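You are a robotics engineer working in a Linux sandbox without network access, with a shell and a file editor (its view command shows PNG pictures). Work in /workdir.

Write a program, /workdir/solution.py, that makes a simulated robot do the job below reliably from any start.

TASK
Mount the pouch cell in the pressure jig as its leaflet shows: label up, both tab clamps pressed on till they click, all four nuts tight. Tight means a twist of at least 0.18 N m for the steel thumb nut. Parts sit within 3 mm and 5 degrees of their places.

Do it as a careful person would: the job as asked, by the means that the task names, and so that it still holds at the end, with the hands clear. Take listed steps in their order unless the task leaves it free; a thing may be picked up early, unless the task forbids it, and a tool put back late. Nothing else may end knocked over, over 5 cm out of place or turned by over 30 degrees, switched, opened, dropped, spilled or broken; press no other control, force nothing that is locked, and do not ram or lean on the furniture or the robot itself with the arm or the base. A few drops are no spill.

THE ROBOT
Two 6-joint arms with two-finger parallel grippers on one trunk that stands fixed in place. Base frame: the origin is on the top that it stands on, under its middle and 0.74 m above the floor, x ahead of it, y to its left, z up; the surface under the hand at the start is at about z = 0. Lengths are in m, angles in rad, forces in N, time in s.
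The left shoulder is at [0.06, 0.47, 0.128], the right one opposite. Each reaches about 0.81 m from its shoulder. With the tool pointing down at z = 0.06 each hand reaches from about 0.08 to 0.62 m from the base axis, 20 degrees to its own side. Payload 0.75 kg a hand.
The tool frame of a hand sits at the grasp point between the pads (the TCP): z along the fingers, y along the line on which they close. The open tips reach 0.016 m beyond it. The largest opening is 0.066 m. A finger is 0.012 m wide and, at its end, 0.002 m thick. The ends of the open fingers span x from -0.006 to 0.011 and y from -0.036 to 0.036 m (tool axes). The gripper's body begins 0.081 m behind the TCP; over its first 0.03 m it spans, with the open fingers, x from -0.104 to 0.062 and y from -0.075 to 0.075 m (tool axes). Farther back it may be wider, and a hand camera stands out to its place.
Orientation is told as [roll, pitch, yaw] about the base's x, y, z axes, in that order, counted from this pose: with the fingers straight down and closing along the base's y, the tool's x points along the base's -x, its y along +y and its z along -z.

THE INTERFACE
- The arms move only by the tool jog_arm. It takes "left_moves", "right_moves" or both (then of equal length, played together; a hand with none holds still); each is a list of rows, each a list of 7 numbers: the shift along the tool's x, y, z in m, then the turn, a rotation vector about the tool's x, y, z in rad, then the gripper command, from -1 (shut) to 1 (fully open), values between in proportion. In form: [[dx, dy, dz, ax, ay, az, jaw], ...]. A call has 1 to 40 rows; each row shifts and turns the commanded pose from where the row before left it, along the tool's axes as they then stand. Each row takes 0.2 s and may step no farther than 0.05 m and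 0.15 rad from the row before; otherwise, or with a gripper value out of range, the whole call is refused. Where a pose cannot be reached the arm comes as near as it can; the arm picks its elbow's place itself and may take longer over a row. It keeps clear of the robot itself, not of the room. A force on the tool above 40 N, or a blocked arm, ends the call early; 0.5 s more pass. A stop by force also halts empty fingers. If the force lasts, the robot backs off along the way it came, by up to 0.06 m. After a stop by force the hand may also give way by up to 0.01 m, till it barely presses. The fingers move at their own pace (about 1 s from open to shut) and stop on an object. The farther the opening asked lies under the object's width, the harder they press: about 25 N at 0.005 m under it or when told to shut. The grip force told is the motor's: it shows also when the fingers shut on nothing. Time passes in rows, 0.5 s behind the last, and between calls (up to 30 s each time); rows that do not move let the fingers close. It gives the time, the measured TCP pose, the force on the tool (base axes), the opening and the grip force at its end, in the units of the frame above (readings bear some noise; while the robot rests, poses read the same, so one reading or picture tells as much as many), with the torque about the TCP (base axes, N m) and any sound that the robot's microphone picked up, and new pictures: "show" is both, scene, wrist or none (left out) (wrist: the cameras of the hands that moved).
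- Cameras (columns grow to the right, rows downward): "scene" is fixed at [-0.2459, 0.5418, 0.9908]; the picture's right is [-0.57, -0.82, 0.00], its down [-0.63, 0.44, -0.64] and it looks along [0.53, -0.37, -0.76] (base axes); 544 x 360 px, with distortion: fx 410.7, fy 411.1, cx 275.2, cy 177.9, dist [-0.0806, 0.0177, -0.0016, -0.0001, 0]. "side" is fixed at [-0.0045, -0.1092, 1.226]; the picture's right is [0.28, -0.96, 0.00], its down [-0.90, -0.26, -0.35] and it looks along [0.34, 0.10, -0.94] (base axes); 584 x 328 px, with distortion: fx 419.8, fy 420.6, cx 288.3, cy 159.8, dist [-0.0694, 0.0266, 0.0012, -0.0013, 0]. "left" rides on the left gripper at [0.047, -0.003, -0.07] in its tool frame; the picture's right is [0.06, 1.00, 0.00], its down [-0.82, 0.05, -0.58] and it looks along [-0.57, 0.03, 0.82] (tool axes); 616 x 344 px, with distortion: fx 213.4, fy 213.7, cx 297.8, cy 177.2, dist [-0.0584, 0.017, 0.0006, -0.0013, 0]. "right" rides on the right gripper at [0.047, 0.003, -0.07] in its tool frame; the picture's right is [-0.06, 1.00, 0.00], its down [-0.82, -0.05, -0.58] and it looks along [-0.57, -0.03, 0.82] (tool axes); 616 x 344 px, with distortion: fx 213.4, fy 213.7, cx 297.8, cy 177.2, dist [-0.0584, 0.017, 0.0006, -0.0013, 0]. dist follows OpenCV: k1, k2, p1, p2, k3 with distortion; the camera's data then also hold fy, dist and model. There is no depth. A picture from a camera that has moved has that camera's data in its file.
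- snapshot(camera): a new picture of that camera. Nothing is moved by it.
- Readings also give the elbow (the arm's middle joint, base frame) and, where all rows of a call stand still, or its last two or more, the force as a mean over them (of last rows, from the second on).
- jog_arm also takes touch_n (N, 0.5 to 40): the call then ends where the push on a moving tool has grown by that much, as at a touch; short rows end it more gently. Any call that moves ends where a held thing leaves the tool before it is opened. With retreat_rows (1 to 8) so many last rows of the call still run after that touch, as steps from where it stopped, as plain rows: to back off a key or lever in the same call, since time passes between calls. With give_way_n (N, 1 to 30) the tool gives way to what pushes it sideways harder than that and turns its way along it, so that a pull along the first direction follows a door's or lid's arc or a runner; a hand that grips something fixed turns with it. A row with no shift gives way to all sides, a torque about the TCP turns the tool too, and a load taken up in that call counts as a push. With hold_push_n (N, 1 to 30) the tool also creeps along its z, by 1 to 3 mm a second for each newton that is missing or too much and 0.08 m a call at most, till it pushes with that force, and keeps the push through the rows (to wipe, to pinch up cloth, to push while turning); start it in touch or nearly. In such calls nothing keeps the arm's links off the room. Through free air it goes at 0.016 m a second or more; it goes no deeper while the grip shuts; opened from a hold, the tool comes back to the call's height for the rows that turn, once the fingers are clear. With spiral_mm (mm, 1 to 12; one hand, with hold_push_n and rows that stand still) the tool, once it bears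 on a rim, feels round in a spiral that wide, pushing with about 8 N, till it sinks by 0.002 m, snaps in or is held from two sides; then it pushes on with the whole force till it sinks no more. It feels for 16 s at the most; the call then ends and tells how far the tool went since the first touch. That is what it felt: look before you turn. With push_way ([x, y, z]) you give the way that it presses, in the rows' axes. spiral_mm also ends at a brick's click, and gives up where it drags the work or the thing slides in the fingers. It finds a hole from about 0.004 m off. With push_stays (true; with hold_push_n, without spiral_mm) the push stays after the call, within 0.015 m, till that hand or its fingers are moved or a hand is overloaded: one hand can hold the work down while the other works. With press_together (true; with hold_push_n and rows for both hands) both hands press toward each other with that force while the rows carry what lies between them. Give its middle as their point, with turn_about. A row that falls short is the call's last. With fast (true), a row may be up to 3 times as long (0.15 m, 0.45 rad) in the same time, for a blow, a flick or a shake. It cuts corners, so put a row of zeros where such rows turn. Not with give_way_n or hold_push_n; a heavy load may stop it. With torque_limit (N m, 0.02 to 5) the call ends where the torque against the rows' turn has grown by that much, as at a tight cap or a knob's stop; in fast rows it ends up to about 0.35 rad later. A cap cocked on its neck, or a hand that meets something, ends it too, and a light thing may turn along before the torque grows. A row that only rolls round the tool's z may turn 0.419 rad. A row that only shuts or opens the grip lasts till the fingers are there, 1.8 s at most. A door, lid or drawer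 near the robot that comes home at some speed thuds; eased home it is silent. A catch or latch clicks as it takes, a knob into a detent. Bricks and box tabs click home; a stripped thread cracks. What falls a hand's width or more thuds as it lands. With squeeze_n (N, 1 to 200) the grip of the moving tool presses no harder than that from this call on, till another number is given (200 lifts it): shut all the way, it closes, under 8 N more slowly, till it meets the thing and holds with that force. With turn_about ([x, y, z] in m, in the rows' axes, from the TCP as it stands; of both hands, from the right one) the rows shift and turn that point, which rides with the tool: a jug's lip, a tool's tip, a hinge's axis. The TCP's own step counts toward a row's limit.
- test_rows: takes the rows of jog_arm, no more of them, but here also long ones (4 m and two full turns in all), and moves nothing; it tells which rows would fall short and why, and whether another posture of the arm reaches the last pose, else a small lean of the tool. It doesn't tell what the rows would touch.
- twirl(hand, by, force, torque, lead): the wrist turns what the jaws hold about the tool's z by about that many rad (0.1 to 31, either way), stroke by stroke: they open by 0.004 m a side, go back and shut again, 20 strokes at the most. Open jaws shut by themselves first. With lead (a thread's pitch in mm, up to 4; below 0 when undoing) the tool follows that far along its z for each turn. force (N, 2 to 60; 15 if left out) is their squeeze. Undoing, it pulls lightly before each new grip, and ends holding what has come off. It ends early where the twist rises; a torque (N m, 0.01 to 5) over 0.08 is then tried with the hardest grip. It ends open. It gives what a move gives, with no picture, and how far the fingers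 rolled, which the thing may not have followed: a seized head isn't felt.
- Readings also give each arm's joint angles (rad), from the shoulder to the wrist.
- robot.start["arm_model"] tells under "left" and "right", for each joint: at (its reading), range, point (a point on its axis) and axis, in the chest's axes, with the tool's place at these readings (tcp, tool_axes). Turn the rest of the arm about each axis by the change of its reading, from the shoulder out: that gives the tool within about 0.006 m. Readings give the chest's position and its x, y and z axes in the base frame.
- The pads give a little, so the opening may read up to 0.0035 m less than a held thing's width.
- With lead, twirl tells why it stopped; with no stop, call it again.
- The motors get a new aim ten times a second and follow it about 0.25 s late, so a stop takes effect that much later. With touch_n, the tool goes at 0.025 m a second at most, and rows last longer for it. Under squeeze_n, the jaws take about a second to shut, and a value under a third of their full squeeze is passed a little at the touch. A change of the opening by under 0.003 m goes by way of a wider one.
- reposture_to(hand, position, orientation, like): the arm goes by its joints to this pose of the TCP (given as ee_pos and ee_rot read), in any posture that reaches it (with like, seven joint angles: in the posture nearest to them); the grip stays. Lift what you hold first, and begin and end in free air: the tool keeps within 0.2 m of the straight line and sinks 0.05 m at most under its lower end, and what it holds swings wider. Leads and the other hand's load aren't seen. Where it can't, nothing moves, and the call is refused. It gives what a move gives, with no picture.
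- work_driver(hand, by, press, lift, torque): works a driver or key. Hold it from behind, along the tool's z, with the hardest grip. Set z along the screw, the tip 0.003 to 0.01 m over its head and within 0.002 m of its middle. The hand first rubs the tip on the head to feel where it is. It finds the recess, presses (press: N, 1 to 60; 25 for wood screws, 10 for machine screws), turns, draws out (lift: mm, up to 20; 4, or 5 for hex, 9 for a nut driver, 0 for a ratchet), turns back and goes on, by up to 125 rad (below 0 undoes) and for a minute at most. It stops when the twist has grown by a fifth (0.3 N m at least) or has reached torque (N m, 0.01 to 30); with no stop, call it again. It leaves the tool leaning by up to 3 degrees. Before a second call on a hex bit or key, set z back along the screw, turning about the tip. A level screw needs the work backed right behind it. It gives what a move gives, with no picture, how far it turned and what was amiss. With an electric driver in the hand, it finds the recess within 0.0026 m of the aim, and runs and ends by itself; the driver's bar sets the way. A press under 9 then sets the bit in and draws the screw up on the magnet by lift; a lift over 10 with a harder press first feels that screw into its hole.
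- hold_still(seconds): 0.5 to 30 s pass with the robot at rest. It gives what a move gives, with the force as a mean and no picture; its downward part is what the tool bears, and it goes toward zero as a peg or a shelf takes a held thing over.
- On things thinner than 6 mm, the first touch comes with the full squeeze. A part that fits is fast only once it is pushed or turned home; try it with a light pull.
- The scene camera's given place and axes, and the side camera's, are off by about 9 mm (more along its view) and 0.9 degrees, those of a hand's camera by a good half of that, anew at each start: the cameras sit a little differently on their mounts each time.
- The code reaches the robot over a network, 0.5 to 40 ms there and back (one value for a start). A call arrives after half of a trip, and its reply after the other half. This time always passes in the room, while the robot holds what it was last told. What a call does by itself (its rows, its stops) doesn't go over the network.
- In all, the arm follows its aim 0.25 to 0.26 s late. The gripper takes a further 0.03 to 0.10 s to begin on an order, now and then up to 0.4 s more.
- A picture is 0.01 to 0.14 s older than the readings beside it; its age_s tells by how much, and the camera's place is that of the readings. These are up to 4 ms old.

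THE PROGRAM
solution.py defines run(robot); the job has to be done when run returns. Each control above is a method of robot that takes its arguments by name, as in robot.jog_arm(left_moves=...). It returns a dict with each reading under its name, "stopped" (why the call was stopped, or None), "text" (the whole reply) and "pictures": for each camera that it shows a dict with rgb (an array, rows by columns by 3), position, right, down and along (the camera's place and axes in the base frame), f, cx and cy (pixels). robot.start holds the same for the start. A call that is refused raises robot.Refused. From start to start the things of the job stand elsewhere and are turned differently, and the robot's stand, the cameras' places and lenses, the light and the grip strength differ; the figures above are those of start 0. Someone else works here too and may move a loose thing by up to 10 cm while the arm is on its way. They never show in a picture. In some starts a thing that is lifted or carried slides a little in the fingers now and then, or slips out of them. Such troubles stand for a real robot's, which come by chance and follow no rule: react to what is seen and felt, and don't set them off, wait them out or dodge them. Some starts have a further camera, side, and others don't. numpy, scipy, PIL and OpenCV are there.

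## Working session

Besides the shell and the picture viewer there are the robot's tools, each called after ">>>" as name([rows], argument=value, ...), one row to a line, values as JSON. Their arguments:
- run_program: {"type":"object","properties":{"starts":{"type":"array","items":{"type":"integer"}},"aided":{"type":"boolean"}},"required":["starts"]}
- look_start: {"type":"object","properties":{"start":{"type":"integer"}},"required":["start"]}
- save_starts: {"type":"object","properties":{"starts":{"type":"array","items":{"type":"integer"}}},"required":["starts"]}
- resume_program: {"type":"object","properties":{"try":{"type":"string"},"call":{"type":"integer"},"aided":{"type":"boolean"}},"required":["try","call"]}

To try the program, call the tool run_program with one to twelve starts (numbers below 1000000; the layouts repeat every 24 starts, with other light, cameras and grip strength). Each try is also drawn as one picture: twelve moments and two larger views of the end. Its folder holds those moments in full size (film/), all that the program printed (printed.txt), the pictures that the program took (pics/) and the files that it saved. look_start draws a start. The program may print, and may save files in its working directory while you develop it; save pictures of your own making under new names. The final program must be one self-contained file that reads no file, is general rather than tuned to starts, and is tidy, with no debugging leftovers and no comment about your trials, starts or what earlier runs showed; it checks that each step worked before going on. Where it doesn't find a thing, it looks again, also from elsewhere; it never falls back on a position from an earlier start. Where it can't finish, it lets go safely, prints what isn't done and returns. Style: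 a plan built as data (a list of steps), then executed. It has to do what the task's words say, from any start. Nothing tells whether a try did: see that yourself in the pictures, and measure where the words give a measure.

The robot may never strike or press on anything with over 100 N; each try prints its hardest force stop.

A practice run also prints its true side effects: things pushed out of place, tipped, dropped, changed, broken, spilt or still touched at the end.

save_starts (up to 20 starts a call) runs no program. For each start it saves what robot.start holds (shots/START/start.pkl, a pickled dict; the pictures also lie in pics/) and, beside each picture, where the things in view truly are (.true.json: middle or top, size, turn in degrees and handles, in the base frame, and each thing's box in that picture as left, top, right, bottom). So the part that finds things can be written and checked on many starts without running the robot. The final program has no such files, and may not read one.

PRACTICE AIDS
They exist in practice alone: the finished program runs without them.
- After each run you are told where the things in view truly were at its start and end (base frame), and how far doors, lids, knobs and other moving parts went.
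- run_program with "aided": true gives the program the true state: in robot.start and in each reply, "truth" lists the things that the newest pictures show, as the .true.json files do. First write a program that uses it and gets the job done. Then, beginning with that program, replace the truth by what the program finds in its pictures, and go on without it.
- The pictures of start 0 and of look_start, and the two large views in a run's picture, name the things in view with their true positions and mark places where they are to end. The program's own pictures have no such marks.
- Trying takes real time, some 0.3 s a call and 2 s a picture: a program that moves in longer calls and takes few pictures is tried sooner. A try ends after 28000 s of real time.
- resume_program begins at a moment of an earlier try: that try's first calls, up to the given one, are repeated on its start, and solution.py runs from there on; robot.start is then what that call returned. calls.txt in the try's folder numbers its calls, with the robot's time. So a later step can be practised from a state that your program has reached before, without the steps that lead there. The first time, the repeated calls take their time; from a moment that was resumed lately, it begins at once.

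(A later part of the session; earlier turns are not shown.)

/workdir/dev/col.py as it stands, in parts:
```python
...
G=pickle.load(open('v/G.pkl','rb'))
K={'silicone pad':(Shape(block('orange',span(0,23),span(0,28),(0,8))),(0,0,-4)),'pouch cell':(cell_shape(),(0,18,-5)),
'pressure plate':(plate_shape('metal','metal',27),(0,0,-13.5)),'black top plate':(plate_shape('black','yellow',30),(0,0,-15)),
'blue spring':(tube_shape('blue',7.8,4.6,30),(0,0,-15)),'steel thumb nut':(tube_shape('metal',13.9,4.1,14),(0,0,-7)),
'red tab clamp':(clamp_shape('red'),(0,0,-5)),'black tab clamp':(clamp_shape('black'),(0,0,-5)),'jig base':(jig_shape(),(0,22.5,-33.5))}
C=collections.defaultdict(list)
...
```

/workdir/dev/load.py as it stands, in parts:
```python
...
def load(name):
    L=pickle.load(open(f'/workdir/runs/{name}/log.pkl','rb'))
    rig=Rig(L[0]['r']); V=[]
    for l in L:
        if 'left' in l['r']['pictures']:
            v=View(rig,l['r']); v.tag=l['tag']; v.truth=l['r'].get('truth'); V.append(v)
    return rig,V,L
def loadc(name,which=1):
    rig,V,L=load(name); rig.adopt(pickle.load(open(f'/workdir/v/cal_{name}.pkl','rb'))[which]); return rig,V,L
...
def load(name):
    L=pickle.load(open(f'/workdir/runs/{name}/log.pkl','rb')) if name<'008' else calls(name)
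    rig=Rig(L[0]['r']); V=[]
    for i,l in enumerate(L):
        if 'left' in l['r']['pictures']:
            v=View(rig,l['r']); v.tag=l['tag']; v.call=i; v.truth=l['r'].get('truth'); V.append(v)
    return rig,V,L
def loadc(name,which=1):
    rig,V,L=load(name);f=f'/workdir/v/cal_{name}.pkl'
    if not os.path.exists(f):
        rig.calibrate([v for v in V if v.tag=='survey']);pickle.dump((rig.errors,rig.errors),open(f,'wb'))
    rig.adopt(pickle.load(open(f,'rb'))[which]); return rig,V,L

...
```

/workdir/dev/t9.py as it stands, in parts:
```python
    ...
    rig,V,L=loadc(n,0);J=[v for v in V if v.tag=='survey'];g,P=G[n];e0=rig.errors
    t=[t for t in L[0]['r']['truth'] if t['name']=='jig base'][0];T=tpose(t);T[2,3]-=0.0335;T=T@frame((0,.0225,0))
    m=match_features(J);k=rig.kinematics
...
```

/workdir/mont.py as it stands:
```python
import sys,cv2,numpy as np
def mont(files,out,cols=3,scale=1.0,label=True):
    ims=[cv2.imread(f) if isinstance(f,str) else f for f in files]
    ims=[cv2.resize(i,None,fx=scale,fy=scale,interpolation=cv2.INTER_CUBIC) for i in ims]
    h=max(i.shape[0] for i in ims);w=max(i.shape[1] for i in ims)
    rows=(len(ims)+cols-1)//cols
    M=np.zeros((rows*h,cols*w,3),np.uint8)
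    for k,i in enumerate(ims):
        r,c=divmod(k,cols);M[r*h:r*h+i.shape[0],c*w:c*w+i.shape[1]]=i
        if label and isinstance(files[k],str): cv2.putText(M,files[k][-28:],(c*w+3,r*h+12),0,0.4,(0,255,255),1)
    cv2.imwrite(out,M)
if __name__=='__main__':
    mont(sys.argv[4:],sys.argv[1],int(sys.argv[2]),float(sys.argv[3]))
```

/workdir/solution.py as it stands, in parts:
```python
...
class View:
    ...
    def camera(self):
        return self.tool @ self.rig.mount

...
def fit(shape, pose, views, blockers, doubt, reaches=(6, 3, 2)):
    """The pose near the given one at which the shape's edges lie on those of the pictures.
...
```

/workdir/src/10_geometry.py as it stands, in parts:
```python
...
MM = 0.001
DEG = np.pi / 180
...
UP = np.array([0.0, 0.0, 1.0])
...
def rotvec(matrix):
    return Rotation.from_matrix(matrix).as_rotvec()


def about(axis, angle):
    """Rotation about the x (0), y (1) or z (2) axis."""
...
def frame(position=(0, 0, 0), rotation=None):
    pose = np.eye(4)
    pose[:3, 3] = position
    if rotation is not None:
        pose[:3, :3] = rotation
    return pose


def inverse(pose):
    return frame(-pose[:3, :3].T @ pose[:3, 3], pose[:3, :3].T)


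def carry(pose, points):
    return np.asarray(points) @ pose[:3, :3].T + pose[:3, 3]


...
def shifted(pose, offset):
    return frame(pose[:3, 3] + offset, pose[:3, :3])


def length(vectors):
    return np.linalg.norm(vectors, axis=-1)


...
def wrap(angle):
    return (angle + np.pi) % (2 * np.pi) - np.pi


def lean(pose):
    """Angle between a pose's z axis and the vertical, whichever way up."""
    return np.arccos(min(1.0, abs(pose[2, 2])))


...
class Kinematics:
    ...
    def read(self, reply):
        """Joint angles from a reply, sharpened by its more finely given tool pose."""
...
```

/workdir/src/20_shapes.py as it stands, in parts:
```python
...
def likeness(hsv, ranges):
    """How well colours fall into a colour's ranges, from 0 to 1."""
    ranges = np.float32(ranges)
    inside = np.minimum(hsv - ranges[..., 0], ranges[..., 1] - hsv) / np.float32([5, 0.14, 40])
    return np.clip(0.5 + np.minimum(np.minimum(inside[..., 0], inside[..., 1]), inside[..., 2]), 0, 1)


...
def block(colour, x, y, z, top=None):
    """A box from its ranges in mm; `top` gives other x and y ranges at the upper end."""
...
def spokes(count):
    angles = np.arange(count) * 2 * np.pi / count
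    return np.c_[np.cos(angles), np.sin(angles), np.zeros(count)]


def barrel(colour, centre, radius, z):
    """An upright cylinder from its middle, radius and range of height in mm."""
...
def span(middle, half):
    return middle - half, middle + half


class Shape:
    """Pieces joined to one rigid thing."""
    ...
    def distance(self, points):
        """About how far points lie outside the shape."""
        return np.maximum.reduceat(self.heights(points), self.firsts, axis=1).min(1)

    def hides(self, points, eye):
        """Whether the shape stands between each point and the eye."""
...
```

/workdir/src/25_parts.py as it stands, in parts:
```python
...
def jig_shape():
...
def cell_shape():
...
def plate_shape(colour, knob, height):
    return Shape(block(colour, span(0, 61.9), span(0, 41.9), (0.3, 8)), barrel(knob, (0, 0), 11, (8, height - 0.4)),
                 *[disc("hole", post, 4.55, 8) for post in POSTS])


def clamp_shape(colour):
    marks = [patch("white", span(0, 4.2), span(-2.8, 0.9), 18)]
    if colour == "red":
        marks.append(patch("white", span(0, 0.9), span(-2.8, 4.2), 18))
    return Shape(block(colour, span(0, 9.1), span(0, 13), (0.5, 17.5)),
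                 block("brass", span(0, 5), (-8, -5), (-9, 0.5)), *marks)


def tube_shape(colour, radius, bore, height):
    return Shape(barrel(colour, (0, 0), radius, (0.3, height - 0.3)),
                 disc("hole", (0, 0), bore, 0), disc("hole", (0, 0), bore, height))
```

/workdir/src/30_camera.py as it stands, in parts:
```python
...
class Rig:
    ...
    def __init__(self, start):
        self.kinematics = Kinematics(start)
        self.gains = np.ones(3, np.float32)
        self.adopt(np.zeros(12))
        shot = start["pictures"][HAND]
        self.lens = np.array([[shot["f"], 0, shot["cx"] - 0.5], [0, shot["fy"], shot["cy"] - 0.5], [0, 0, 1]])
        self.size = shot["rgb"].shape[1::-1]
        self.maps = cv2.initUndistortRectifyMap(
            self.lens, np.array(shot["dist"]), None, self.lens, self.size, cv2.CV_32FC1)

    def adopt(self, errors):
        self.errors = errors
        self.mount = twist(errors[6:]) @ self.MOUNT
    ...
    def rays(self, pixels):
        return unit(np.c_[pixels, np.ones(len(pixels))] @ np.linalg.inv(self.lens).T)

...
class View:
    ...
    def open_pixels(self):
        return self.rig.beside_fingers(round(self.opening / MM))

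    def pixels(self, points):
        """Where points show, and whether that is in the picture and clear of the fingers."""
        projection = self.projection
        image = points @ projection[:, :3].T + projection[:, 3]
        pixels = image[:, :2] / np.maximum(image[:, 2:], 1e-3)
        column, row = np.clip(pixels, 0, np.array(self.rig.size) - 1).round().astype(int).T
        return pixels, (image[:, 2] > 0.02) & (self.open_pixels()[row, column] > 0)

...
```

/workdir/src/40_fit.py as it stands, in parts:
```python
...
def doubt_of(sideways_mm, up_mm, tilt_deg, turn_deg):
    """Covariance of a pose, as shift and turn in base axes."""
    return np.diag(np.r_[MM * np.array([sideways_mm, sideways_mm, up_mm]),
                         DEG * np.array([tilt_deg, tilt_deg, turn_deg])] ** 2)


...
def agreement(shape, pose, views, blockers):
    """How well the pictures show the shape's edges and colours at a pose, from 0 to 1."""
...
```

View /workdir/v/a.png

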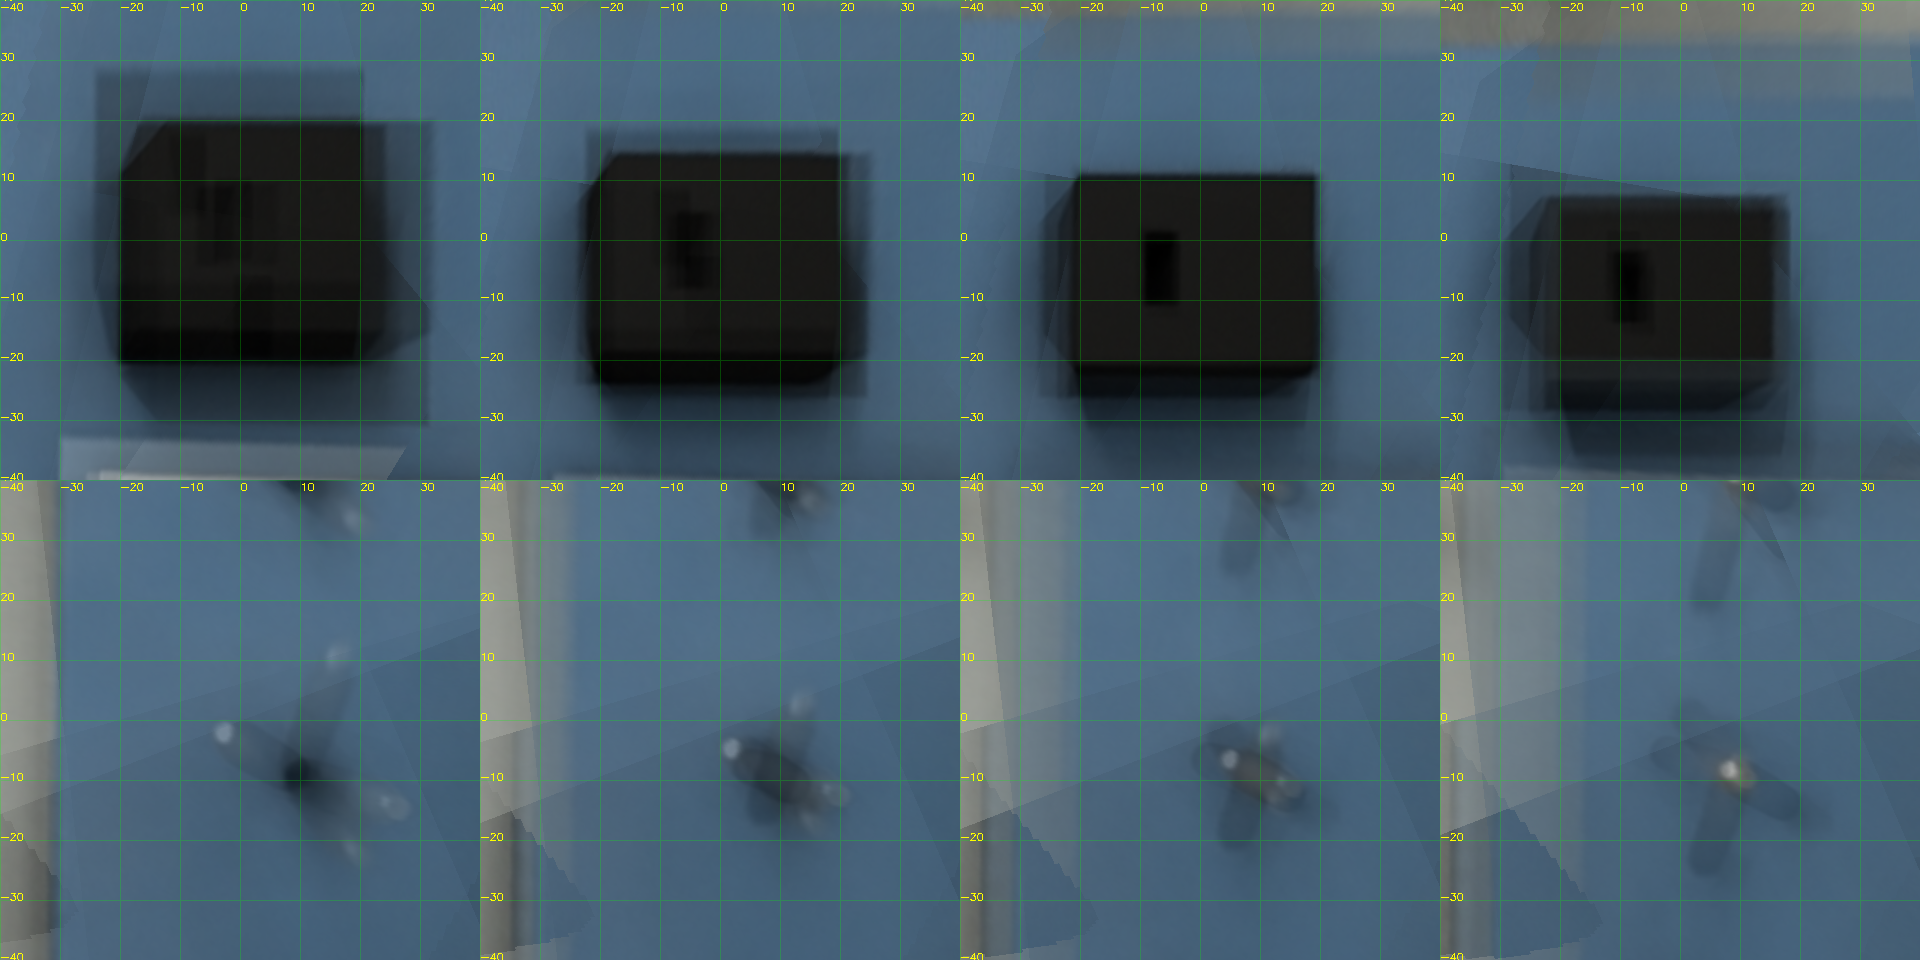

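```bash
cd /workdir && cat >> src/25_parts.py <<'EOF'


@dataclass(eq=False)
class Kind:
    name: str
    count: int
    shape: Shape
    period: float           # the turn about its z axis after which it is the same again; 0 if round
    tips: tuple = ()        # other ways to lie than upright, as (axis, degrees)
    foot: float = 0.0       # how far its lowest edge is above what it stands on
    surround: str = ""      # the colour that it always stands on, if any

    def rests(self):
        """Poses over a floor at height zero, for each way to lie and to be turned."""
        for axis, degrees in [(0, 0), *self.tips]:
            tipped = about(axis, degrees * DEG)
            skin = self.shape.skin @ tipped.T
            middle = (skin.min(0) + skin.max(0)) / 2
            lying = frame([*-middle[:2], self.foot - skin[:, 2].min()], tipped)
            period = self.period if degrees == 0 else 2 * np.pi
            count = int(period * length((skin - middle)[:, :2]).max() / (8 * MM)) + 1
            for yaw in np.arange(count) * period / count:
                yield frame(rotation=about(2, yaw)) @ lying


CLAMP_TIPS = ((0, -25), (0, 90), (0, -90), (0, 180), (1, 90), (1, -90))
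JIG = Kind("jig base", 1, jig_shape(), 2 * np.pi, foot=3.5 * MM)
TOP_PLATE = Kind("top plate", 1, plate_shape("black", "yellow", 30), np.pi)
PRESSURE_PLATE = Kind("pressure plate", 1, plate_shape("metal", "metal", 27), np.pi)
CELL = Kind("pouch cell", 1, cell_shape(), 2 * np.pi)
PAD = Kind("silicone pad", 2, Shape(block("orange", span(0, 24.9), span(0, 29.9), (0.4, 7.7))), np.pi)
HOLDER = Kind("clamp holder", 2, Shape(block("black", span(0, 16), span(0, 20), (0, 10))), np.pi, surround="mat")
RED_CLAMP = Kind("red tab clamp", 1, clamp_shape("red"), 2 * np.pi, CLAMP_TIPS)
BLACK_CLAMP = Kind("black tab clamp", 1, clamp_shape("black"), 2 * np.pi, CLAMP_TIPS)
SPRING = Kind("spring", 4, tube_shape("blue", 7.8, 4.5, 30), 0, ((0, 90),))
NUT = Kind("thumb nut", 4, tube_shape("metal", 13.9, 4.1, 14), 0, ((0, 30),))
PEG = Kind("peg", 4, Shape(barrel("steel", (0, 0), 3, (0, 14))), 0, surround="mat")
KINDS = [JIG, TOP_PLATE, PRESSURE_PLATE, CELL, PAD, HOLDER, RED_CLAMP, BLACK_CLAMP, SPRING, NUT, PEG]
EOF
cat > src/45_search.py <<'EOF'


# ---------------------------------------------------------------- searching

class Evidence:
    """For a grid of points over the table: how far the views agree on each colour there."""

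    CELL, LAYER, LAYERS, RIM = 2 * MM, 4 * MM, 11, 50
    FLOORS = (0.0, 6 * MM)

    def __init__(self, views, low, high):
        self.low = np.array(low)
        columns, rows = ((np.array(high) - low) / self.CELL).astype(int) + 1
        sums = np.zeros((self.LAYERS, rows, columns, len(COLOURS) + 1), np.float32)
        for view in views:
            hsv = view.rig.hsv(view.rgb)
            steepness = np.maximum(-view.rig.pixel_rays @ np.float32(view.camera[2, :3]), 0)
            weight = (view.open_pixels() > 0) * steepness ** 4 * np.float32(0.25 / view.eye[2]) ** 2
            planes = cv2.merge([weight * likeness(hsv, ranges) for ranges in COLOURS.values()] + [weight])
            for level, layer in enumerate(sums):
                grid = [[self.CELL, 0, low[0]], [0, self.CELL, low[1]], [0, 0, level * self.LAYER], [0, 0, 1]]
                layer += cv2.warpPerspective(planes, view.projection @ grid, (columns, rows),
                                             flags=cv2.INTER_LINEAR | cv2.WARP_INVERSE_MAP)
        self.shares = {colour: np.uint8(255 * sums[..., i] / (sums[..., -1] + 0.02))
                       for i, colour in enumerate(COLOURS)}
        self.shares = {colour: np.pad(share, [(0, 0)] + 2 * [(self.RIM, self.RIM)])
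                       for colour, share in self.shares.items()}
        self.places = self.low + self.CELL * np.dstack(np.meshgrid(range(columns), range(rows)))

    def mean(self, colour, points):
        """For each place: the mean share of the colour at these offsets from it."""
        rows, columns = self.places.shape[:2]
        total = np.zeros((rows, columns), np.uint16)
        for x, y, z in np.round(points / [self.CELL, self.CELL, self.LAYER]).astype(int) + [self.RIM, self.RIM, 0]:
            total += self.shares[colour][min(max(z, 0), self.LAYERS - 1), y:y + rows, x:x + columns]
        return total / np.float32(255 * len(points))

    def match(self, kind, pose):
        """For each place: how like the kind, lying so, the colours are."""
        shape, colour = kind.shape, kind.shape.pieces[0].colour
        seen = ~shape.hides(shape.spots, carry(inverse(pose), 10 * UP))
        spots, colours = carry(pose, shape.spots[seen]), shape.colours[seen]
        means = [self.mean(name, thinned(spots[colours == name], 20)) for name in np.unique(colours)]
        score = np.prod(np.array(means) + 0.03, axis=0) ** np.float32(1 / len(means)) * np.sqrt(
            self.mean(colour, thinned(spots[colours == colour], 20)))
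        outline = carry(pose, shape.skin)
        around = outline[np.argmax(outline @ spokes(12).T, axis=0)] + 7 * MM * spokes(12)
        around[:, 2] = outline[:, 2].max()
        if kind.surround:
            score *= self.mean(kind.surround, around)
        return score if colour == "metal" else score * (1 - 0.8 * self.mean(colour, around))

    def proposals(self, kind, free, count):
        """Groups of likely poses at the `count` likeliest of the free places."""
        peaks = []
        for rest, floor in itertools.product(kind.rests(), self.FLOORS):
            pose = shifted(rest, floor * UP)
            score = cv2.GaussianBlur(self.match(kind, pose), (0, 0), 0.8) * free
            for _ in range(count):
                _, best, _, (x, y) = cv2.minMaxLoc(score)
                peaks.append((best, self.places[y, x], shifted(pose, [*self.places[y, x], 0])))
                cv2.circle(score, (x, y), 7, 0, -1)
        groups = []
        for best, place, pose in sorted(peaks, key=lambda peak: -peak[0]):
            poses = next((poses for middle, poses in groups if length(middle - place) < 14 * MM), None)
            if poses is not None:
                poses.append(pose)
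            elif best > 0.08:
                groups.append((place, [pose]))
        return [poses for _, poses in groups[:count]]


def thinned(points, count):
    return points[np.random.default_rng(0).permutation(len(points))[:count]]


@dataclass(eq=False)
class Body:
    kind: Kind
    pose: np.ndarray
    score: float = 0.0
    seat: np.ndarray = None     # once mounted, its pose on the jig

    @property
    def middle(self):
        return carry(self.pose, self.kind.shape.middles[0])


class Bench:
    """What is known to lie where."""

    CONVINCING = 0.2

    def __init__(self):
        self.bodies = []

    def loose(self, kind):
        return [body for body in self.bodies if body.kind is kind and body.seat is None]

    def near(self, place, reach, but=None):
        """(shape, pose) of the bodies that come within reach of a place."""
        return [(body.kind.shape, body.pose) for body in self.bodies
                if body is not but and length((body.pose[:3, 3] - place)[:2]) < reach + body.kind.shape.size]

    def examine(self, kind, poses, views):
        """The body that fits best when starting from the given poses."""
        views = best_views(views, carry(poses[0], kind.shape.spots), 5)
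        blockers = self.near(poses[0][:3, 3], 0.06)
        distinct = []
        for pose in poses:
            if not any(alike(kind, pose, other) for other in distinct):
                distinct.append(pose)
        fitted = [fit(kind.shape, pose, views, blockers, doubt_of(5, 5, 12, 12))
                  for pose in distinct[:2 + 2 * len(kind.tips)]]
        return max((Body(kind, pose, agreement(kind.shape, pose, views, blockers)) for pose in fitted),
                   key=lambda body: body.score)

    def search(self, kind, evidence, views):
        """Adds those of a kind that are still missing, as far as the views show them."""
        missing = kind.count - sum(body.kind is kind for body in self.bodies)
        if not missing:
            return
        free = np.ones(evidence.places.shape[:2], np.uint8)
        for body in self.bodies:
            cells = (carry(body.pose, body.kind.shape.skin)[:, :2] - evidence.low) / evidence.CELL
            cv2.fillConvexPoly(free, cv2.convexHull(cells.round().astype(np.int32)), 0)
        found = [self.examine(kind, poses, views) for poses in evidence.proposals(kind, free, 2 * missing + 1)]
        self.last=found
        for body in sorted(found, key=lambda body: -body.score):
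            if missing and body.score > self.CONVINCING and not self.occupied(body.middle):
                self.bodies.append(body)
                missing -= 1

    def occupied(self, point):
        return any(shape.distance(carry(inverse(pose), point[None]))[0] < 2 * MM
                   for shape, pose in self.near(point, 0.0))


def alike(kind, pose, other):
    turn = inverse(other) @ pose
    angle = length(rotvec(turn[:3, :3])) if kind.period else lean(turn)
    return length(turn[:3, 3]) < 5 * MM and angle * kind.shape.size < 5 * MM


def best_views(views, points, count):
    def worth(view):
        return view.pixels(points)[1].mean() * view.eye[2] / length(view.eye - points.mean(0)) ** 3

    return sorted(views, key=worth)[-count:]
EOF
python - <<'EOF'
s=open('src/30_camera.py').read()
s=s.replace('''self.size, cv2.CV_32FC1)
''','''self.size, cv2.CV_32FC1)
        grid = np.dstack(np.meshgrid(*map(range, self.size)))
        self.pixel_rays = np.float32(self.rays(grid.reshape(-1, 2))).reshape(*grid.shape[:2], 3)
''')
open('src/30_camera.py','w').write(s)
EOF
cat > dev/det.py <<'EOF'
from load import *
G=pickle.load(open('v/G.pkl','rb'))
NAMES={'jig base':(JIG,(0,-22.5,33.5)),'silicone pad':(PAD,(0,0,4)),'pouch cell':(CELL,(0,-18,5)),'pressure plate':(PRESSURE_PLATE,(0,0,13.5)),'black top plate':(TOP_PLATE,(0,0,15)),'blue spring':(SPRING,(0,0,15)),'steel thumb nut':(NUT,(0,0,7)),'red tab clamp':(RED_CLAMP,(0,0,4.5)),'black tab clamp':(BLACK_CLAMP,(0,0,4.5))}
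def truths(n):
    import json
    s=int(n.split('start')[1])%24;T=[]
    for f in glob.glob(f'/workdir/shots/{s}/pics/*.true.json'):
        j=json.load(open(f));j=j if isinstance(j,list) else [v for v in j.values() if isinstance(v,list) and v and isinstance(v[0],dict)][0]
        for t in j:
            if t['name'] in NAMES and not any(u['name']==t['name'] and u['centre']==t['centre'] for u in T):T.append(t)
    return T
def one(n):
    rig,V,L=loadc(n,0);J=[v for v in V if v.tag=='survey'];g=G[n][0];t0=time.time()
    E=Evidence(J,(0,-.18),(.68,.54));t1=time.time();B=Bench();out=[];sc=[];T=truths(n)
    for k in KINDS:
        B.search(k,E,J);got=B.loose(k);rej=[b.score for b in B.last if b not in got and not B.occupied(b.middle)]
        sc.append('%s %d:%.2f/%.2f'%(k.name[:4],len(got),min([b.score for b in got]+[1]),max(rej+[0])))
    for t in T:
        k,o=NAMES[t['name']];c=carry(g,np.array(t['centre']));D=[(length(carry(b.pose,np.array(o)*MM)-c),b) for b in B.loose(k)]
        d,b=min(D,key=lambda x:x[0]) if D else (9,None)
        if b: tilt=np.arccos(b.pose[2,2] if k.period else abs(b.pose[2,2]))/DEG;tt=t['tilt'] if k.period else min(t['tilt'],180-t['tilt']);dy=wrap((np.arctan2(b.pose[1,0],b.pose[0,0])-np.arctan2(g[1,0],g[0,0])-t['yaw']*DEG)*2*np.pi/k.period)*k.period/2/np.pi/DEG if k.period and tt<60 else 0
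        if d>.0045 or abs(tilt-tt)>7 or abs(dy)>6: out.append('   BAD %s %s T%d d=%.0f'%(t['name'],t['centre'],t['tilt'],d*1000)+(' tilt %.0f dyaw %.0f sc %.2f'%(tilt,dy,b.score) if b else ''))
    pickle.dump([(b.kind.name,b.pose) for b in B.bodies],open(f'v/det_{n}.pkl','wb'))
    print(n[9:],'%.0f+%.0fs'%(t1-t0,time.time()-t1),' '.join(sc),*['\n'+o for o in out],flush=True)
if __name__=='__main__':
    import multiprocessing as mp
    N=[n for n in G if n>'007' and (len(sys.argv)<2 or n[9:] in sys.argv[1:])]
    with mp.Pool(2) as p: p.map(one,N,1)
EOF
OMP_NUM_THREADS=1 python dev/det.py
```

```text
13 2+16s jig  1:0.59/0.00 top  1:0.86/0.00 pres 1:0.76/0.05 pouc 1:0.62/0.04 sili 2:0.27/0.00 clam 2:0.47/0.00 red  1:0.50/0.00 blac 1:0.45/0.16 spri 4:0.61/0.10 thum 1:0.30/0.13 peg 3:0.21/0.19 
   BAD silicone pad [0.27, 0.44, 0.01] T0 d=9 tilt 13 dyaw -80 sc 0.27 
   BAD steel thumb nut [0.483, -0.052, 0.013] T0 d=139 tilt 28 dyaw 0 sc 0.30 
   BAD steel thumb nut [0.395, 0.326, 0.013] T0 d=356 tilt 28 dyaw 0 sc 0.30 
   BAD steel thumb nut [0.308, -0.085, 0.011] T37 d=309 tilt 28 dyaw 0 sc 0.30 
   BAD steel thumb nut [0.318, 0.134, 0.013] T0 d=295 tilt 28 dyaw 0 sc 0.30
1 2+16s jig  1:0.53/0.00 top  1:0.79/0.00 pres 1:0.81/0.04 pouc 1:0.60/0.03 sili 2:0.27/0.00 clam 2:0.72/0.00 red  1:0.42/0.04 blac 1:0.40/0.09 spri 4:0.43/0.12 thum 3:0.25/0.13 peg 0:1.00/0.19 
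   BAD silicone pad [0.239, 0.37, 0.01] T0 d=7 tilt 2 dyaw -90 sc 0.27 
   BAD steel thumb nut [0.353, 0.357, 0.013] T0 d=290 tilt 39 dyaw 0 sc 0.27 
   BAD steel thumb nut [0.398, 0.019, 0.013] T0 d=159 tilt 9 dyaw 0 sc 0.35 
   BAD steel thumb nut [0.533, -0.062, 0.013] T0 d=2 tilt 9 dyaw 0 sc 0.35 
   BAD steel thumb nut [0.386, 0.085, 0.013] T0 d=210 tilt 9 dyaw 0 sc 0.35
16 2+16s jig  1:0.39/0.00 top  1:0.69/0.00 pres 1:0.63/0.07 pouc 1:0.49/0.04 sili 2:0.27/0.00 clam 2:0.39/0.00 red  1:0.30/0.02 blac 0:1.00/0.06 spri 4:0.27/0.12 thum 0:1.00/0.17 peg 0:1.00/0.18 
   BAD silicone pad [0.147, 0.291, 0.004] T0 d=7 tilt 1 dyaw 90 sc 0.27 
   BAD black tab clamp [0.44, -0.083, 0.012] T41 d=9000 
   BAD steel thumb nut [0.277, 0.053, 0.013] T0 d=9000 
   BAD steel thumb nut [0.076, -0.053, 0.007] T0 d=9000 
   BAD steel thumb nut [0.114, 0.127, 0.007] T0 d=9000 
   BAD steel thumb nut [0.548, 0.004, 0.01] T26 d=9000
14 2+17s jig  1:0.49/0.00 top  1:0.83/0.00 pres 1:0.72/0.04 pouc 1:0.30/0.03 sili 2:0.38/0.00 clam 2:0.41/0.18 red  1:0.42/0.00 blac 0:1.00/0.18 spri 4:0.39/0.08 thum 4:0.29/0.24 peg 0:1.00/0.19 
   BAD silicone pad [0.056, 0.298, 0.004] T0 d=8 tilt 2 dyaw 90 sc 0.38 
   BAD black tab clamp [0.52, -0.091, 0.01] T90 d=9000 
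   BAD steel thumb nut [0.422, -0.065, 0.013] T0 d=2 tilt 8 dyaw 0 sc 0.37 
   BAD steel thumb nut [0.311, 0.072, 0.013] T0 d=178 tilt 8 dyaw 0 sc 0.37 
   BAD steel thumb nut [0.194, -0.07, 0.007] T0 d=6 tilt 31 dyaw 0 sc 0.33
2 2+15s jig  1:0.45/0.06 top  1:0.78/0.00 pres 1:0.76/0.04 pouc 1:0.59/0.03 sili 2:0.26/0.00 clam 2:0.42/0.00 red  1:0.32/0.04 blac 1:0.38/0.06 spri 4:0.56/0.07 thum 4:0.21/0.15 peg 0:1.00/0.16 
   BAD silicone pad [0.275, 0.469, 0.01] T0 d=9 tilt 15 dyaw -81 sc 0.26 
   BAD steel thumb nut [0.555, -0.072, 0.007] T0 d=4 tilt 8 dyaw 0 sc 0.38 
   BAD steel thumb nut [0.205, 0.024, 0.011] T38 d=7 tilt 24 dyaw 0 sc 0.23 
   BAD steel thumb nut [0.395, -0.026, 0.013] T0 d=167 tilt 8 dyaw 0 sc 0.38
20 2+16s jig  1:0.53/0.00 top  1:0.86/0.00 pres 1:0.73/0.04 pouc 1:0.47/0.05 sili 2:0.21/0.00 clam 2:0.48/0.00 red  1:0.37/0.04 blac 1:0.48/0.10 spri 4:0.47/0.29 thum 3:0.28/0.18 peg 0:1.00/0.19 
   BAD silicone pad [0.251, 0.334, 0.01] T0 d=7 tilt 3 dyaw -89 sc 0.29 
   BAD silicone pad [0.213, 0.441, 0.01] T0 d=14 tilt 12 dyaw 77 sc 0.21 
   BAD pouch cell [0.331, 0.462, 0.011] T0 d=9 tilt 1 dyaw 1 sc 0.47 
   BAD pressure plate [0.475, 0.28, 0.02] T0 d=8 tilt 0 dyaw 1 sc 0.73 
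   BAD black top plate [0.475, 0.12, 0.021] T0 d=7 tilt 0 dyaw 1 sc 0.86 
   BAD blue spring [0.452, -0.045, 0.021] T0 d=8 tilt 1 dyaw 0 sc 0.55 
   BAD blue spring [0.554, -0.083, 0.015] T0 d=10 tilt 2 dyaw 0 sc 0.47 
   BAD blue spring [0.339, -0.093, 0.015] T0 d=6 tilt 0 dyaw 0 sc 0.60 
   BAD black tab clamp [0.397, 0.072, 0.016] T25 d=6 tilt 23 dyaw 0 sc 0.48 
   BAD red tab clamp [0.386, 0.209, 0.016] T25 d=6 tilt 22 dyaw 1 sc 0.37 
   BAD steel thumb nut [0.043, 0.084, 0.007] T0 d=522 tilt 8 dyaw 0 sc 0.38 
   BAD steel thumb nut [0.279, -0.04, 0.013] T0 d=274 tilt 8 dyaw 0 sc 0.38 
   BAD steel thumb nut [0.364, 0.317, 0.013] T0 d=235 tilt 45 dyaw 0 sc 0.29 
   BAD steel thumb nut [0.549, -0.034, 0.008] T7 d=9 tilt 8 dyaw 0 sc 0.38
22 2+13s jig  1:0.49/0.00 top  1:0.77/0.00 pres 1:0.71/0.07 pouc 1:0.43/0.00 sili 2:0.21/0.06 clam 2:0.41/0.00 red  1:0.29/0.03 blac 1:0.46/0.09 spri 4:0.41/0.03 thum 2:0.25/0.14 peg 1:0.22/0.18 
   BAD jig base [0.211, 0.185, 0.054] T3 d=6 tilt 2 dyaw -0 sc 0.49 
   BAD silicone pad [0.27, 0.35, 0.01] T0 d=14 tilt 2 dyaw -90 sc 0.27 
   BAD silicone pad [0.179, 0.345, 0.007] T5 d=13 tilt 8 dyaw -89 sc 0.21 
   BAD pouch cell [0.206, 0.441, 0.011] T6 d=7 tilt 6 dyaw 1 sc 0.43 
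   BAD pressure plate [0.475, 0.28, 0.02] T0 d=7 tilt 0 dyaw -0 sc 0.71 
   BAD black top plate [0.475, 0.12, 0.021] T0 d=6 tilt 0 dyaw -0 sc 0.77 
   BAD blue spring [0.377, -0.095, 0.007] T90 d=5 tilt 87 dyaw 0 sc 0.43 
   BAD blue spring [0.25, -0.05, 0.021] T0 d=6 tilt 1 dyaw 0 sc 0.50 
   BAD blue spring [0.192, -0.075, 0.015] T0 d=6 tilt 1 dyaw 0 sc 0.41 
   BAD blue spring [0.334, -0.05, 0.021] T0 d=5 tilt 1 dyaw 0 sc 0.45 
   BAD black tab clamp [0.139, 0.015, 0.01] T25 d=7 tilt 26 dyaw 0 sc 0.46 
   BAD red tab clamp [0.4, 0.35, 0.016] T25 d=7 tilt 23 dyaw -0 sc 0.29 
   BAD steel thumb nut [0.549, -0.077, 0.01] T25 d=51 tilt 3 dyaw 0 sc 0.35 
   BAD steel thumb nut [0.399, 0.124, 0.013] T0 d=202 tilt 36 dyaw 0 sc 0.25 
   BAD steel thumb nut [0.425, -0.047, 0.013] T0 d=76 tilt 3 dyaw 0 sc 0.35 
   BAD steel thumb nut [0.494, -0.065, 0.013] T0 d=5 tilt 3 dyaw 0 sc 0.35
21 2+15s jig  1:0.52/0.00 top  1:0.79/0.00 pres 1:0.76/0.04 pouc 1:0.58/0.01 sili 2:0.26/0.00 clam 2:0.47/0.19 red  1:0.33/0.12 blac 0:1.00/0.19 spri 4:0.33/0.06 thum 4:0.25/0.25 peg 0:1.00/0.18 
   BAD silicone pad [0.4, 0.475, 0.01] T0 d=4 tilt 10 dyaw 89 sc 0.28 
   BAD silicone pad [0.245, 0.339, 0.01] T0 d=7 tilt 9 dyaw 89 sc 0.26 
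   BAD black top plate [0.495, 0.095, 0.021] T0 d=6 tilt 0 dyaw -0 sc 0.79 
   BAD blue spring [0.194, -0.011, 0.007] T90 d=6 tilt 89 dyaw 0 sc 0.33 
   BAD blue spring [0.389, 0.068, 0.021] T0 d=5 tilt 1 dyaw 0 sc 0.50 
   BAD blue spring [0.332, -0.036, 0.021] T0 d=6 tilt 1 dyaw 0 sc 0.48 
   BAD black tab clamp [0.548, -0.062, 0.014] T95 d=9000 
   BAD red tab clamp [0.525, 0.474, 0.016] T25 d=6 tilt 23 dyaw 0 sc 0.33 
   BAD steel thumb nut [0.53, 0.0, 0.013] T0 d=7 tilt 9 dyaw 0 sc 0.39 
   BAD steel thumb nut [0.429, -0.009, 0.013] T0 d=53 tilt 2 dyaw 0 sc 0.39 
   BAD steel thumb nut [0.43, -0.057, 0.013] T0 d=8 tilt 2 dyaw 0 sc 0.39
4 2+14s jig  1:0.53/0.00 top  1:0.84/0.00 pres 1:0.74/0.06 pouc 1:0.57/0.03 sili 2:0.23/0.00 clam 2:0.77/0.00 red  1:0.38/0.01 blac 1:0.31/0.11 spri 4:0.51/0.07 thum 3:0.29/0.18 peg 4:0.23/0.20 
   BAD silicone pad [0.129, 0.176, 0.004] T0 d=3 tilt 14 dyaw -75 sc 0.23 
   BAD silicone pad [0.27, 0.44, 0.01] T0 d=6 tilt 9 dyaw -87 sc 0.36 
   BAD black tab clamp [0.507, -0.099, 0.014] T90 d=5 tilt 161 dyaw 0 sc 0.31 
   BAD steel thumb nut [0.269, -0.034, 0.013] T0 d=73 tilt 16 dyaw 0 sc 0.33 
   BAD steel thumb nut [0.269, 0.057, 0.013] T0 d=95 tilt 16 dyaw 0 sc 0.33 
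   BAD steel thumb nut [0.363, 0.076, 0.013] T0 d=183 tilt 16 dyaw 0 sc 0.33 
   BAD steel thumb nut [0.204, -0.007, 0.01] T32 d=4 tilt 16 dyaw 0 sc 0.33
3 2+16s jig  1:0.42/0.06 top  1:0.77/0.00 pres 1:0.67/0.04 pouc 1:0.57/0.04 sili 2:0.24/0.06 clam 2:0.59/0.12 red  1:0.30/0.08 blac 0:1.00/0.10 spri 4:0.20/0.13 thum 2:0.21/0.18 peg 1:0.20/0.16 
   BAD silicone pad [0.235, 0.359, 0.01] T0 d=9 tilt 1 dyaw -89 sc 0.24 
   BAD silicone pad [0.243, 0.454, 0.01] T0 d=8 tilt 7 dyaw -89 sc 0.26 
   BAD blue spring [0.475, -0.089, 0.015] T0 d=4 tilt 77 dyaw 0 sc 0.20 
   BAD black tab clamp [0.406, 0.104, 0.016] T25 d=9000 
   BAD steel thumb nut [0.181, 0.227, 0.007] T0 d=457 tilt 27 dyaw 0 sc 0.21 
   BAD steel thumb nut [0.041, 0.083, 0.007] T0 d=589 tilt 27 dyaw 0 sc 0.21 
   BAD steel thumb nut [0.384, -0.033, 0.013] T0 d=294 tilt 27 dyaw 0 sc 0.21 
   BAD steel thumb nut [0.117, 0.199, 0.007] T0 d=515 tilt 27 dyaw 0 sc 0.21
6 2+15s jig  1:0.42/0.00 top  1:0.75/0.00 pres 1:0.68/0.03 pouc 1:0.50/0.02 sili 1:0.28/0.20 clam 2:0.63/0.00 red  1:0.24/0.04 blac 0:1.00/0.07 spri 4:0.36/0.00 thum 4:0.21/0.12 peg 2:0.23/0.16 
   BAD silicone pad [0.189, 0.364, 0.008] T7 d=93 tilt 12 dyaw -85 sc 0.28 
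   BAD silicone pad [0.251, 0.442, 0.01] T0 d=10 tilt 12 dyaw -89 sc 0.28 
   BAD blue spring [0.21, -0.096, 0.007] T90 d=7 tilt 89 dyaw 0 sc 0.42 
   BAD black tab clamp [0.633, -0.031, 0.01] T25 d=9000 
   BAD steel thumb nut [0.091, 0.239, 0.007] T0 d=190 tilt 1 dyaw 0 sc 0.56 
   BAD steel thumb nut [0.397, 0.245, 0.013] T0 d=228 tilt 34 dyaw 0 sc 0.21
5 2+17s jig  1:0.39/0.00 top  1:0.72/0.00 pres 1:0.69/0.04 pouc 1:0.51/0.01 sili 2:0.25/0.00 clam 2:0.40/0.00 red  1:0.31/0.03 blac 1:0.24/0.11 spri 4:0.42/0.07 thum 2:0.20/0.14 peg 0:1.00/0.17 
   BAD silicone pad [0.27, 0.44, 0.01] T0 d=5 tilt 8 dyaw -89 sc 0.25 
   BAD black tab clamp [0.192, 0.115, 0.014] T90 d=3 tilt 178 dyaw 0 sc 0.24 
   BAD steel thumb nut [0.554, -0.041, 0.007] T0 d=108 tilt 24 dyaw 0 sc 0.20 
   BAD steel thumb nut [0.17, 0.18, 0.007] T0 d=463 tilt 30 dyaw 0 sc 0.23 
   BAD steel thumb nut [0.297, 0.312, 0.013] T0 d=352 tilt 30 dyaw 0 sc 0.23 
   BAD steel thumb nut [0.358, -0.038, 0.013] T0 d=274 tilt 24 dyaw 0 sc 0.20
24 2+13s jig  1:0.56/0.00 top  1:0.81/0.00 pres 1:0.75/0.09 pouc 1:0.62/0.02 sili 2:0.39/0.10 clam 2:0.74/0.21 red  1:0.36/0.04 blac 1:0.56/0.09 spri 4:0.47/0.13 thum 4:0.40/0.23 peg 0:1.00/0.18 
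   BAD silicone pad [0.108, 0.233, 0.004] T0 d=8 tilt 10 dyaw -90 sc 0.39
31 2+17s jig  1:0.44/0.00 top  1:0.74/0.00 pres 1:0.68/0.03 pouc 1:0.51/0.00 sili 2:0.24/0.14 clam 2:0.41/0.00 red  1:0.27/0.03 blac 0:1.00/0.08 spri 4:0.41/0.06 thum 2:0.23/0.20 peg 1:0.27/0.19 
   BAD silicone pad [0.356, 0.428, 0.01] T0 d=9 tilt 13 dyaw -88 sc 0.24 
   BAD silicone pad [0.257, 0.318, 0.01] T0 d=7 tilt 2 dyaw -89 sc 0.25 
   BAD black tab clamp [0.397, -0.09, 0.01] T25 d=9000 
   BAD steel thumb nut [0.305, 0.115, 0.013] T0 d=362 tilt 47 dyaw 0 sc 0.27 
   BAD steel thumb nut [0.085, 0.012, 0.007] T0 d=605 tilt 47 dyaw 0 sc 0.27 
   BAD steel thumb nut [0.266, 0.045, 0.013] T0 d=431 tilt 47 dyaw 0 sc 0.27 
   BAD steel thumb nut [0.402, 0.02, 0.013] T0 d=342 tilt 47 dyaw 0 sc 0.27
32 2+13s jig  1:0.55/0.00 top  1:0.81/0.00 pres 1:0.70/0.04 pouc 1:0.57/0.04 sili 2:0.27/0.05 clam 2:0.69/0.20 red  1:0.39/0.04 blac 1:0.31/0.09 spri 4:0.45/0.23 thum 4:0.27/0.14 peg 1:0.22/0.18 
   BAD silicone pad [0.362, 0.315, 0.01] T0 d=12 tilt 16 dyaw -89 sc 0.27 
   BAD pouch cell [0.375, 0.46, 0.011] T0 d=5 tilt 1 dyaw 1 sc 0.57 
   BAD red tab clamp [0.498, 0.419, 0.017] T25 d=5 tilt 24 dyaw -0 sc 0.39 
   BAD steel thumb nut [0.384, 0.114, 0.013] T0 d=199 tilt 3 dyaw 0 sc 0.56 
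   BAD steel thumb nut [0.302, 0.015, 0.013] T0 d=120 tilt 3 dyaw 0 sc 0.56
33 2+16s jig  1:0.51/0.00 top  1:0.84/0.00 pres 1:0.74/0.10 pouc 1:0.63/0.02 sili 2:0.35/0.00 clam 2:0.45/0.12 red  1:0.34/0.03 blac 1:0.52/0.10 spri 4:0.40/0.11 thum 4:0.30/0.12 peg 2:0.20/0.19 
   BAD silicone pad [0.309, 0.441, 0.01] T0 d=9 tilt 8 dyaw -89 sc 0.35 
   BAD blue spring [0.537, -0.058, 0.021] T0 d=5 tilt 1 dyaw 0 sc 0.40 
   BAD blue spring [0.408, -0.095, 0.007] T90 d=5 tilt 88 dyaw 0 sc 0.50 
   BAD steel thumb nut [0.526, 0.02, 0.013] T0 d=5 tilt 13 dyaw 0 sc 0.42 
   BAD steel thumb nut [0.411, -0.005, 0.013] T0 d=118 tilt 13 dyaw 0 sc 0.42
34 2+16s jig  1:0.52/0.00 top  1:0.85/0.00 pres 1:0.78/0.08 pouc 1:0.57/0.02 sili 2:0.52/0.00 clam 2:0.46/0.00 red  1:0.40/0.03 blac 1:0.44/0.08 spri 4:0.47/0.12 thum 2:0.31/0.18 peg 1:0.25/0.20 
   BAD steel thumb nut [0.35, 0.063, 0.013] T0 d=203 tilt 2 dyaw 0 sc 0.67 
   BAD steel thumb nut [0.288, 0.005, 0.013] T0 d=178 tilt 2 dyaw 0 sc 0.67 
   BAD steel thumb nut [0.343, 0.317, 0.013] T0 d=267 tilt 2 dyaw 0 sc 0.67
35 2+17s jig  1:0.60/0.00 top  1:0.83/0.00 pres 1:0.75/0.05 pouc 1:0.58/0.04 sili 2:0.34/0.00 clam 2:0.73/0.16 red  1:0.46/0.05 blac 1:0.34/0.10 spri 4:0.49/0.09 thum 4:0.31/0.17 peg 1:0.21/0.18 
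   BAD silicone pad [0.187, 0.425, 0.008] T6 d=4 tilt 8 dyaw -7 sc 0.34 
   BAD steel thumb nut [0.529, -0.019, 0.013] T0 d=2 tilt 11 dyaw 0 sc 0.43 
   BAD steel thumb nut [0.372, -0.007, 0.013] T0 d=145 tilt 3 dyaw 0 sc 0.41
36 2+15s jig  1:0.58/0.00 top  1:0.81/0.00 pres 1:0.71/0.08 pouc 1:0.58/0.00 sili 2:0.27/0.02 clam 2:0.66/0.21 red  1:0.35/0.03 blac 1:0.41/0.11 spri 4:0.39/0.07 thum 3:0.26/0.15 peg 0:1.00/0.20 
   BAD silicone pad [0.131, 0.223, 0.004] T0 d=10 tilt 20 dyaw 86 sc 0.27 
   BAD steel thumb nut [0.153, 0.099, 0.007] T0 d=203 tilt 20 dyaw 0 sc 0.43 
   BAD steel thumb nut [0.261, -0.068, 0.013] T0 d=4 tilt 20 dyaw 0 sc 0.43 
   BAD steel thumb nut [0.438, 0.009, 0.013] T0 d=193 tilt 20 dyaw 0 sc 0.43 
   BAD steel thumb nut [0.323, 0.101, 0.013] T0 d=183 tilt 20 dyaw 0 sc 0.43
39 2+15s jig  1:0.41/0.06 top  1:0.73/0.00 pres 1:0.70/0.04 pouc 1:0.53/0.03 sili 1:0.23/0.15 clam 2:0.47/0.00 red  1:0.29/0.02 blac 1:0.30/0.06 spri 4:0.38/0.09 thum 2:0.21/0.16 peg 0:1.00/0.19 
   BAD silicone pad [0.306, 0.056, 0.01] T0 d=394 tilt 12 dyaw 86 sc 0.23 
   BAD silicone pad [0.529, 0.379, 0.01] T0 d=9 tilt 12 dyaw -90 sc 0.23 
   BAD black tab clamp [0.294, -0.101, 0.014] T90 d=5 tilt 160 dyaw 0 sc 0.30 
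   BAD steel thumb nut [0.23, -0.042, 0.013] T0 d=107 tilt 1 dyaw 0 sc 0.53 
   BAD steel thumb nut [0.469, 0.028, 0.013] T0 d=184 tilt 29 dyaw 0 sc 0.21 
   BAD steel thumb nut [0.467, -0.043, 0.013] T0 d=236 tilt 29 dyaw 0 sc 0.21
41 2+14s jig  1:0.46/0.06 top  1:0.80/0.00 pres 1:0.72/0.04 pouc 1:0.57/0.04 sili 2:0.25/0.02 clam 2:0.68/0.19 red  1:0.38/0.03 blac 0:1.00/0.08 spri 4:0.37/0.11 thum 2:0.25/0.16 peg 0:1.00/0.19 
   BAD silicone pad [0.19, 0.37, 0.008] T6 d=7 tilt 9 dyaw 88 sc 0.25 
   BAD silicone pad [0.227, 0.463, 0.01] T0 d=7 tilt 8 dyaw 90 sc 0.29 
   BAD black tab clamp [0.324, -0.093, 0.01] T90 d=9000 
   BAD steel thumb nut [0.312, 0.105, 0.013] T0 d=113 tilt 8 dyaw 0 sc 0.60 
   BAD steel thumb nut [0.323, 0.052, 0.013] T0 d=140 tilt 8 dyaw 0 sc 0.60 
   BAD steel thumb nut [0.408, 0.004, 0.013] T0 d=212 tilt 26 dyaw 0 sc 0.25
42 2+16s jig  1:0.53/0.00 top  1:0.87/0.00 pres 1:0.76/0.04 pouc 1:0.56/0.04 sili 2:0.28/0.00 clam 2:0.78/0.14 red  1:0.46/0.00 blac 1:0.39/0.08 spri 4:0.61/0.07 thum 4:0.32/0.29 peg 2:0.22/0.20 
   BAD silicone pad [0.188, 0.411, 0.007] T7 d=10 tilt 6 dyaw 90 sc 0.36 
   BAD silicone pad [0.267, 0.451, 0.01] T0 d=6 tilt 12 dyaw -89 sc 0.28 
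   BAD steel thumb nut [0.289, 0.054, 0.013] T0 d=128 tilt 8 dyaw 0 sc 0.48 
   BAD steel thumb nut [0.244, -0.065, 0.013] T0 d=2 tilt 8 dyaw 0 sc 0.48
43 2+17s jig  1:0.55/0.00 top  1:0.78/0.00 pres 1:0.75/0.08 pouc 1:0.53/0.04 sili 2:0.25/0.00 clam 2:0.44/0.24 red  1:0.43/0.05 blac 1:0.43/0.07 spri 4:0.47/0.08 thum 4:0.21/0.12 peg 1:0.22/0.19 
   BAD silicone pad [0.46, 0.348, 0.01] T0 d=6 tilt 10 dyaw 89 sc 0.25 
   BAD silicone pad [0.418, 0.462, 0.01] T0 d=6 tilt 22 dyaw 90 sc 0.25 
   BAD black top plate [0.475, 0.12, 0.021] T0 d=5 tilt 0 dyaw -1 sc 0.78 
   BAD blue spring [0.31, 0.05, 0.021] T0 d=5 tilt 0 dyaw 0 sc 0.54 
   BAD blue spring [0.403, 0.018, 0.021] T0 d=6 tilt 1 dyaw 0 sc 0.47 
   BAD black tab clamp [0.53, -0.042, 0.016] T25 d=9 tilt 27 dyaw -0 sc 0.43 
   BAD red tab clamp [0.156, 0.379, 0.01] T25 d=5 tilt 24 dyaw -1 sc 0.43 
   BAD steel thumb nut [0.321, 0.095, 0.013] T0 d=185 tilt 2 dyaw 0 sc 0.63 
   BAD steel thumb nut [0.428, -0.058, 0.013] T0 d=10 tilt 20 dyaw 0 sc 0.35
47 2+18s jig  1:0.50/0.00 top  1:0.74/0.00 pres 1:0.73/0.04 pouc 1:0.52/0.04 sili 2:0.24/0.00 clam 2:0.45/0.18 red  1:0.36/0.04 blac 1:0.36/0.12 spri 4:0.51/0.14 thum 3:0.25/0.19 peg 2:0.20/0.20 
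   BAD silicone pad [0.402, 0.407, 0.01] T0 d=8 tilt 5 dyaw 89 sc 0.24 
   BAD pressure plate [0.475, 0.28, 0.02] T0 d=5 tilt 0 dyaw -1 sc 0.73 
   BAD black top plate [0.322, -0.032, 0.021] T0 d=5 tilt 0 dyaw -1 sc 0.74 
   BAD blue spring [0.109, -0.064, 0.015] T0 d=5 tilt 0 dyaw 0 sc 0.51 
   BAD red tab clamp [0.568, 0.179, 0.01] T90 d=6 tilt 82 dyaw 0 sc 0.36 
   BAD steel thumb nut [0.425, 0.008, 0.013] T0 d=230 tilt 2 dyaw 0 sc 0.62 
   BAD steel thumb nut [0.352, 0.307, 0.013] T0 d=190 tilt 1 dyaw 0 sc 0.64
```

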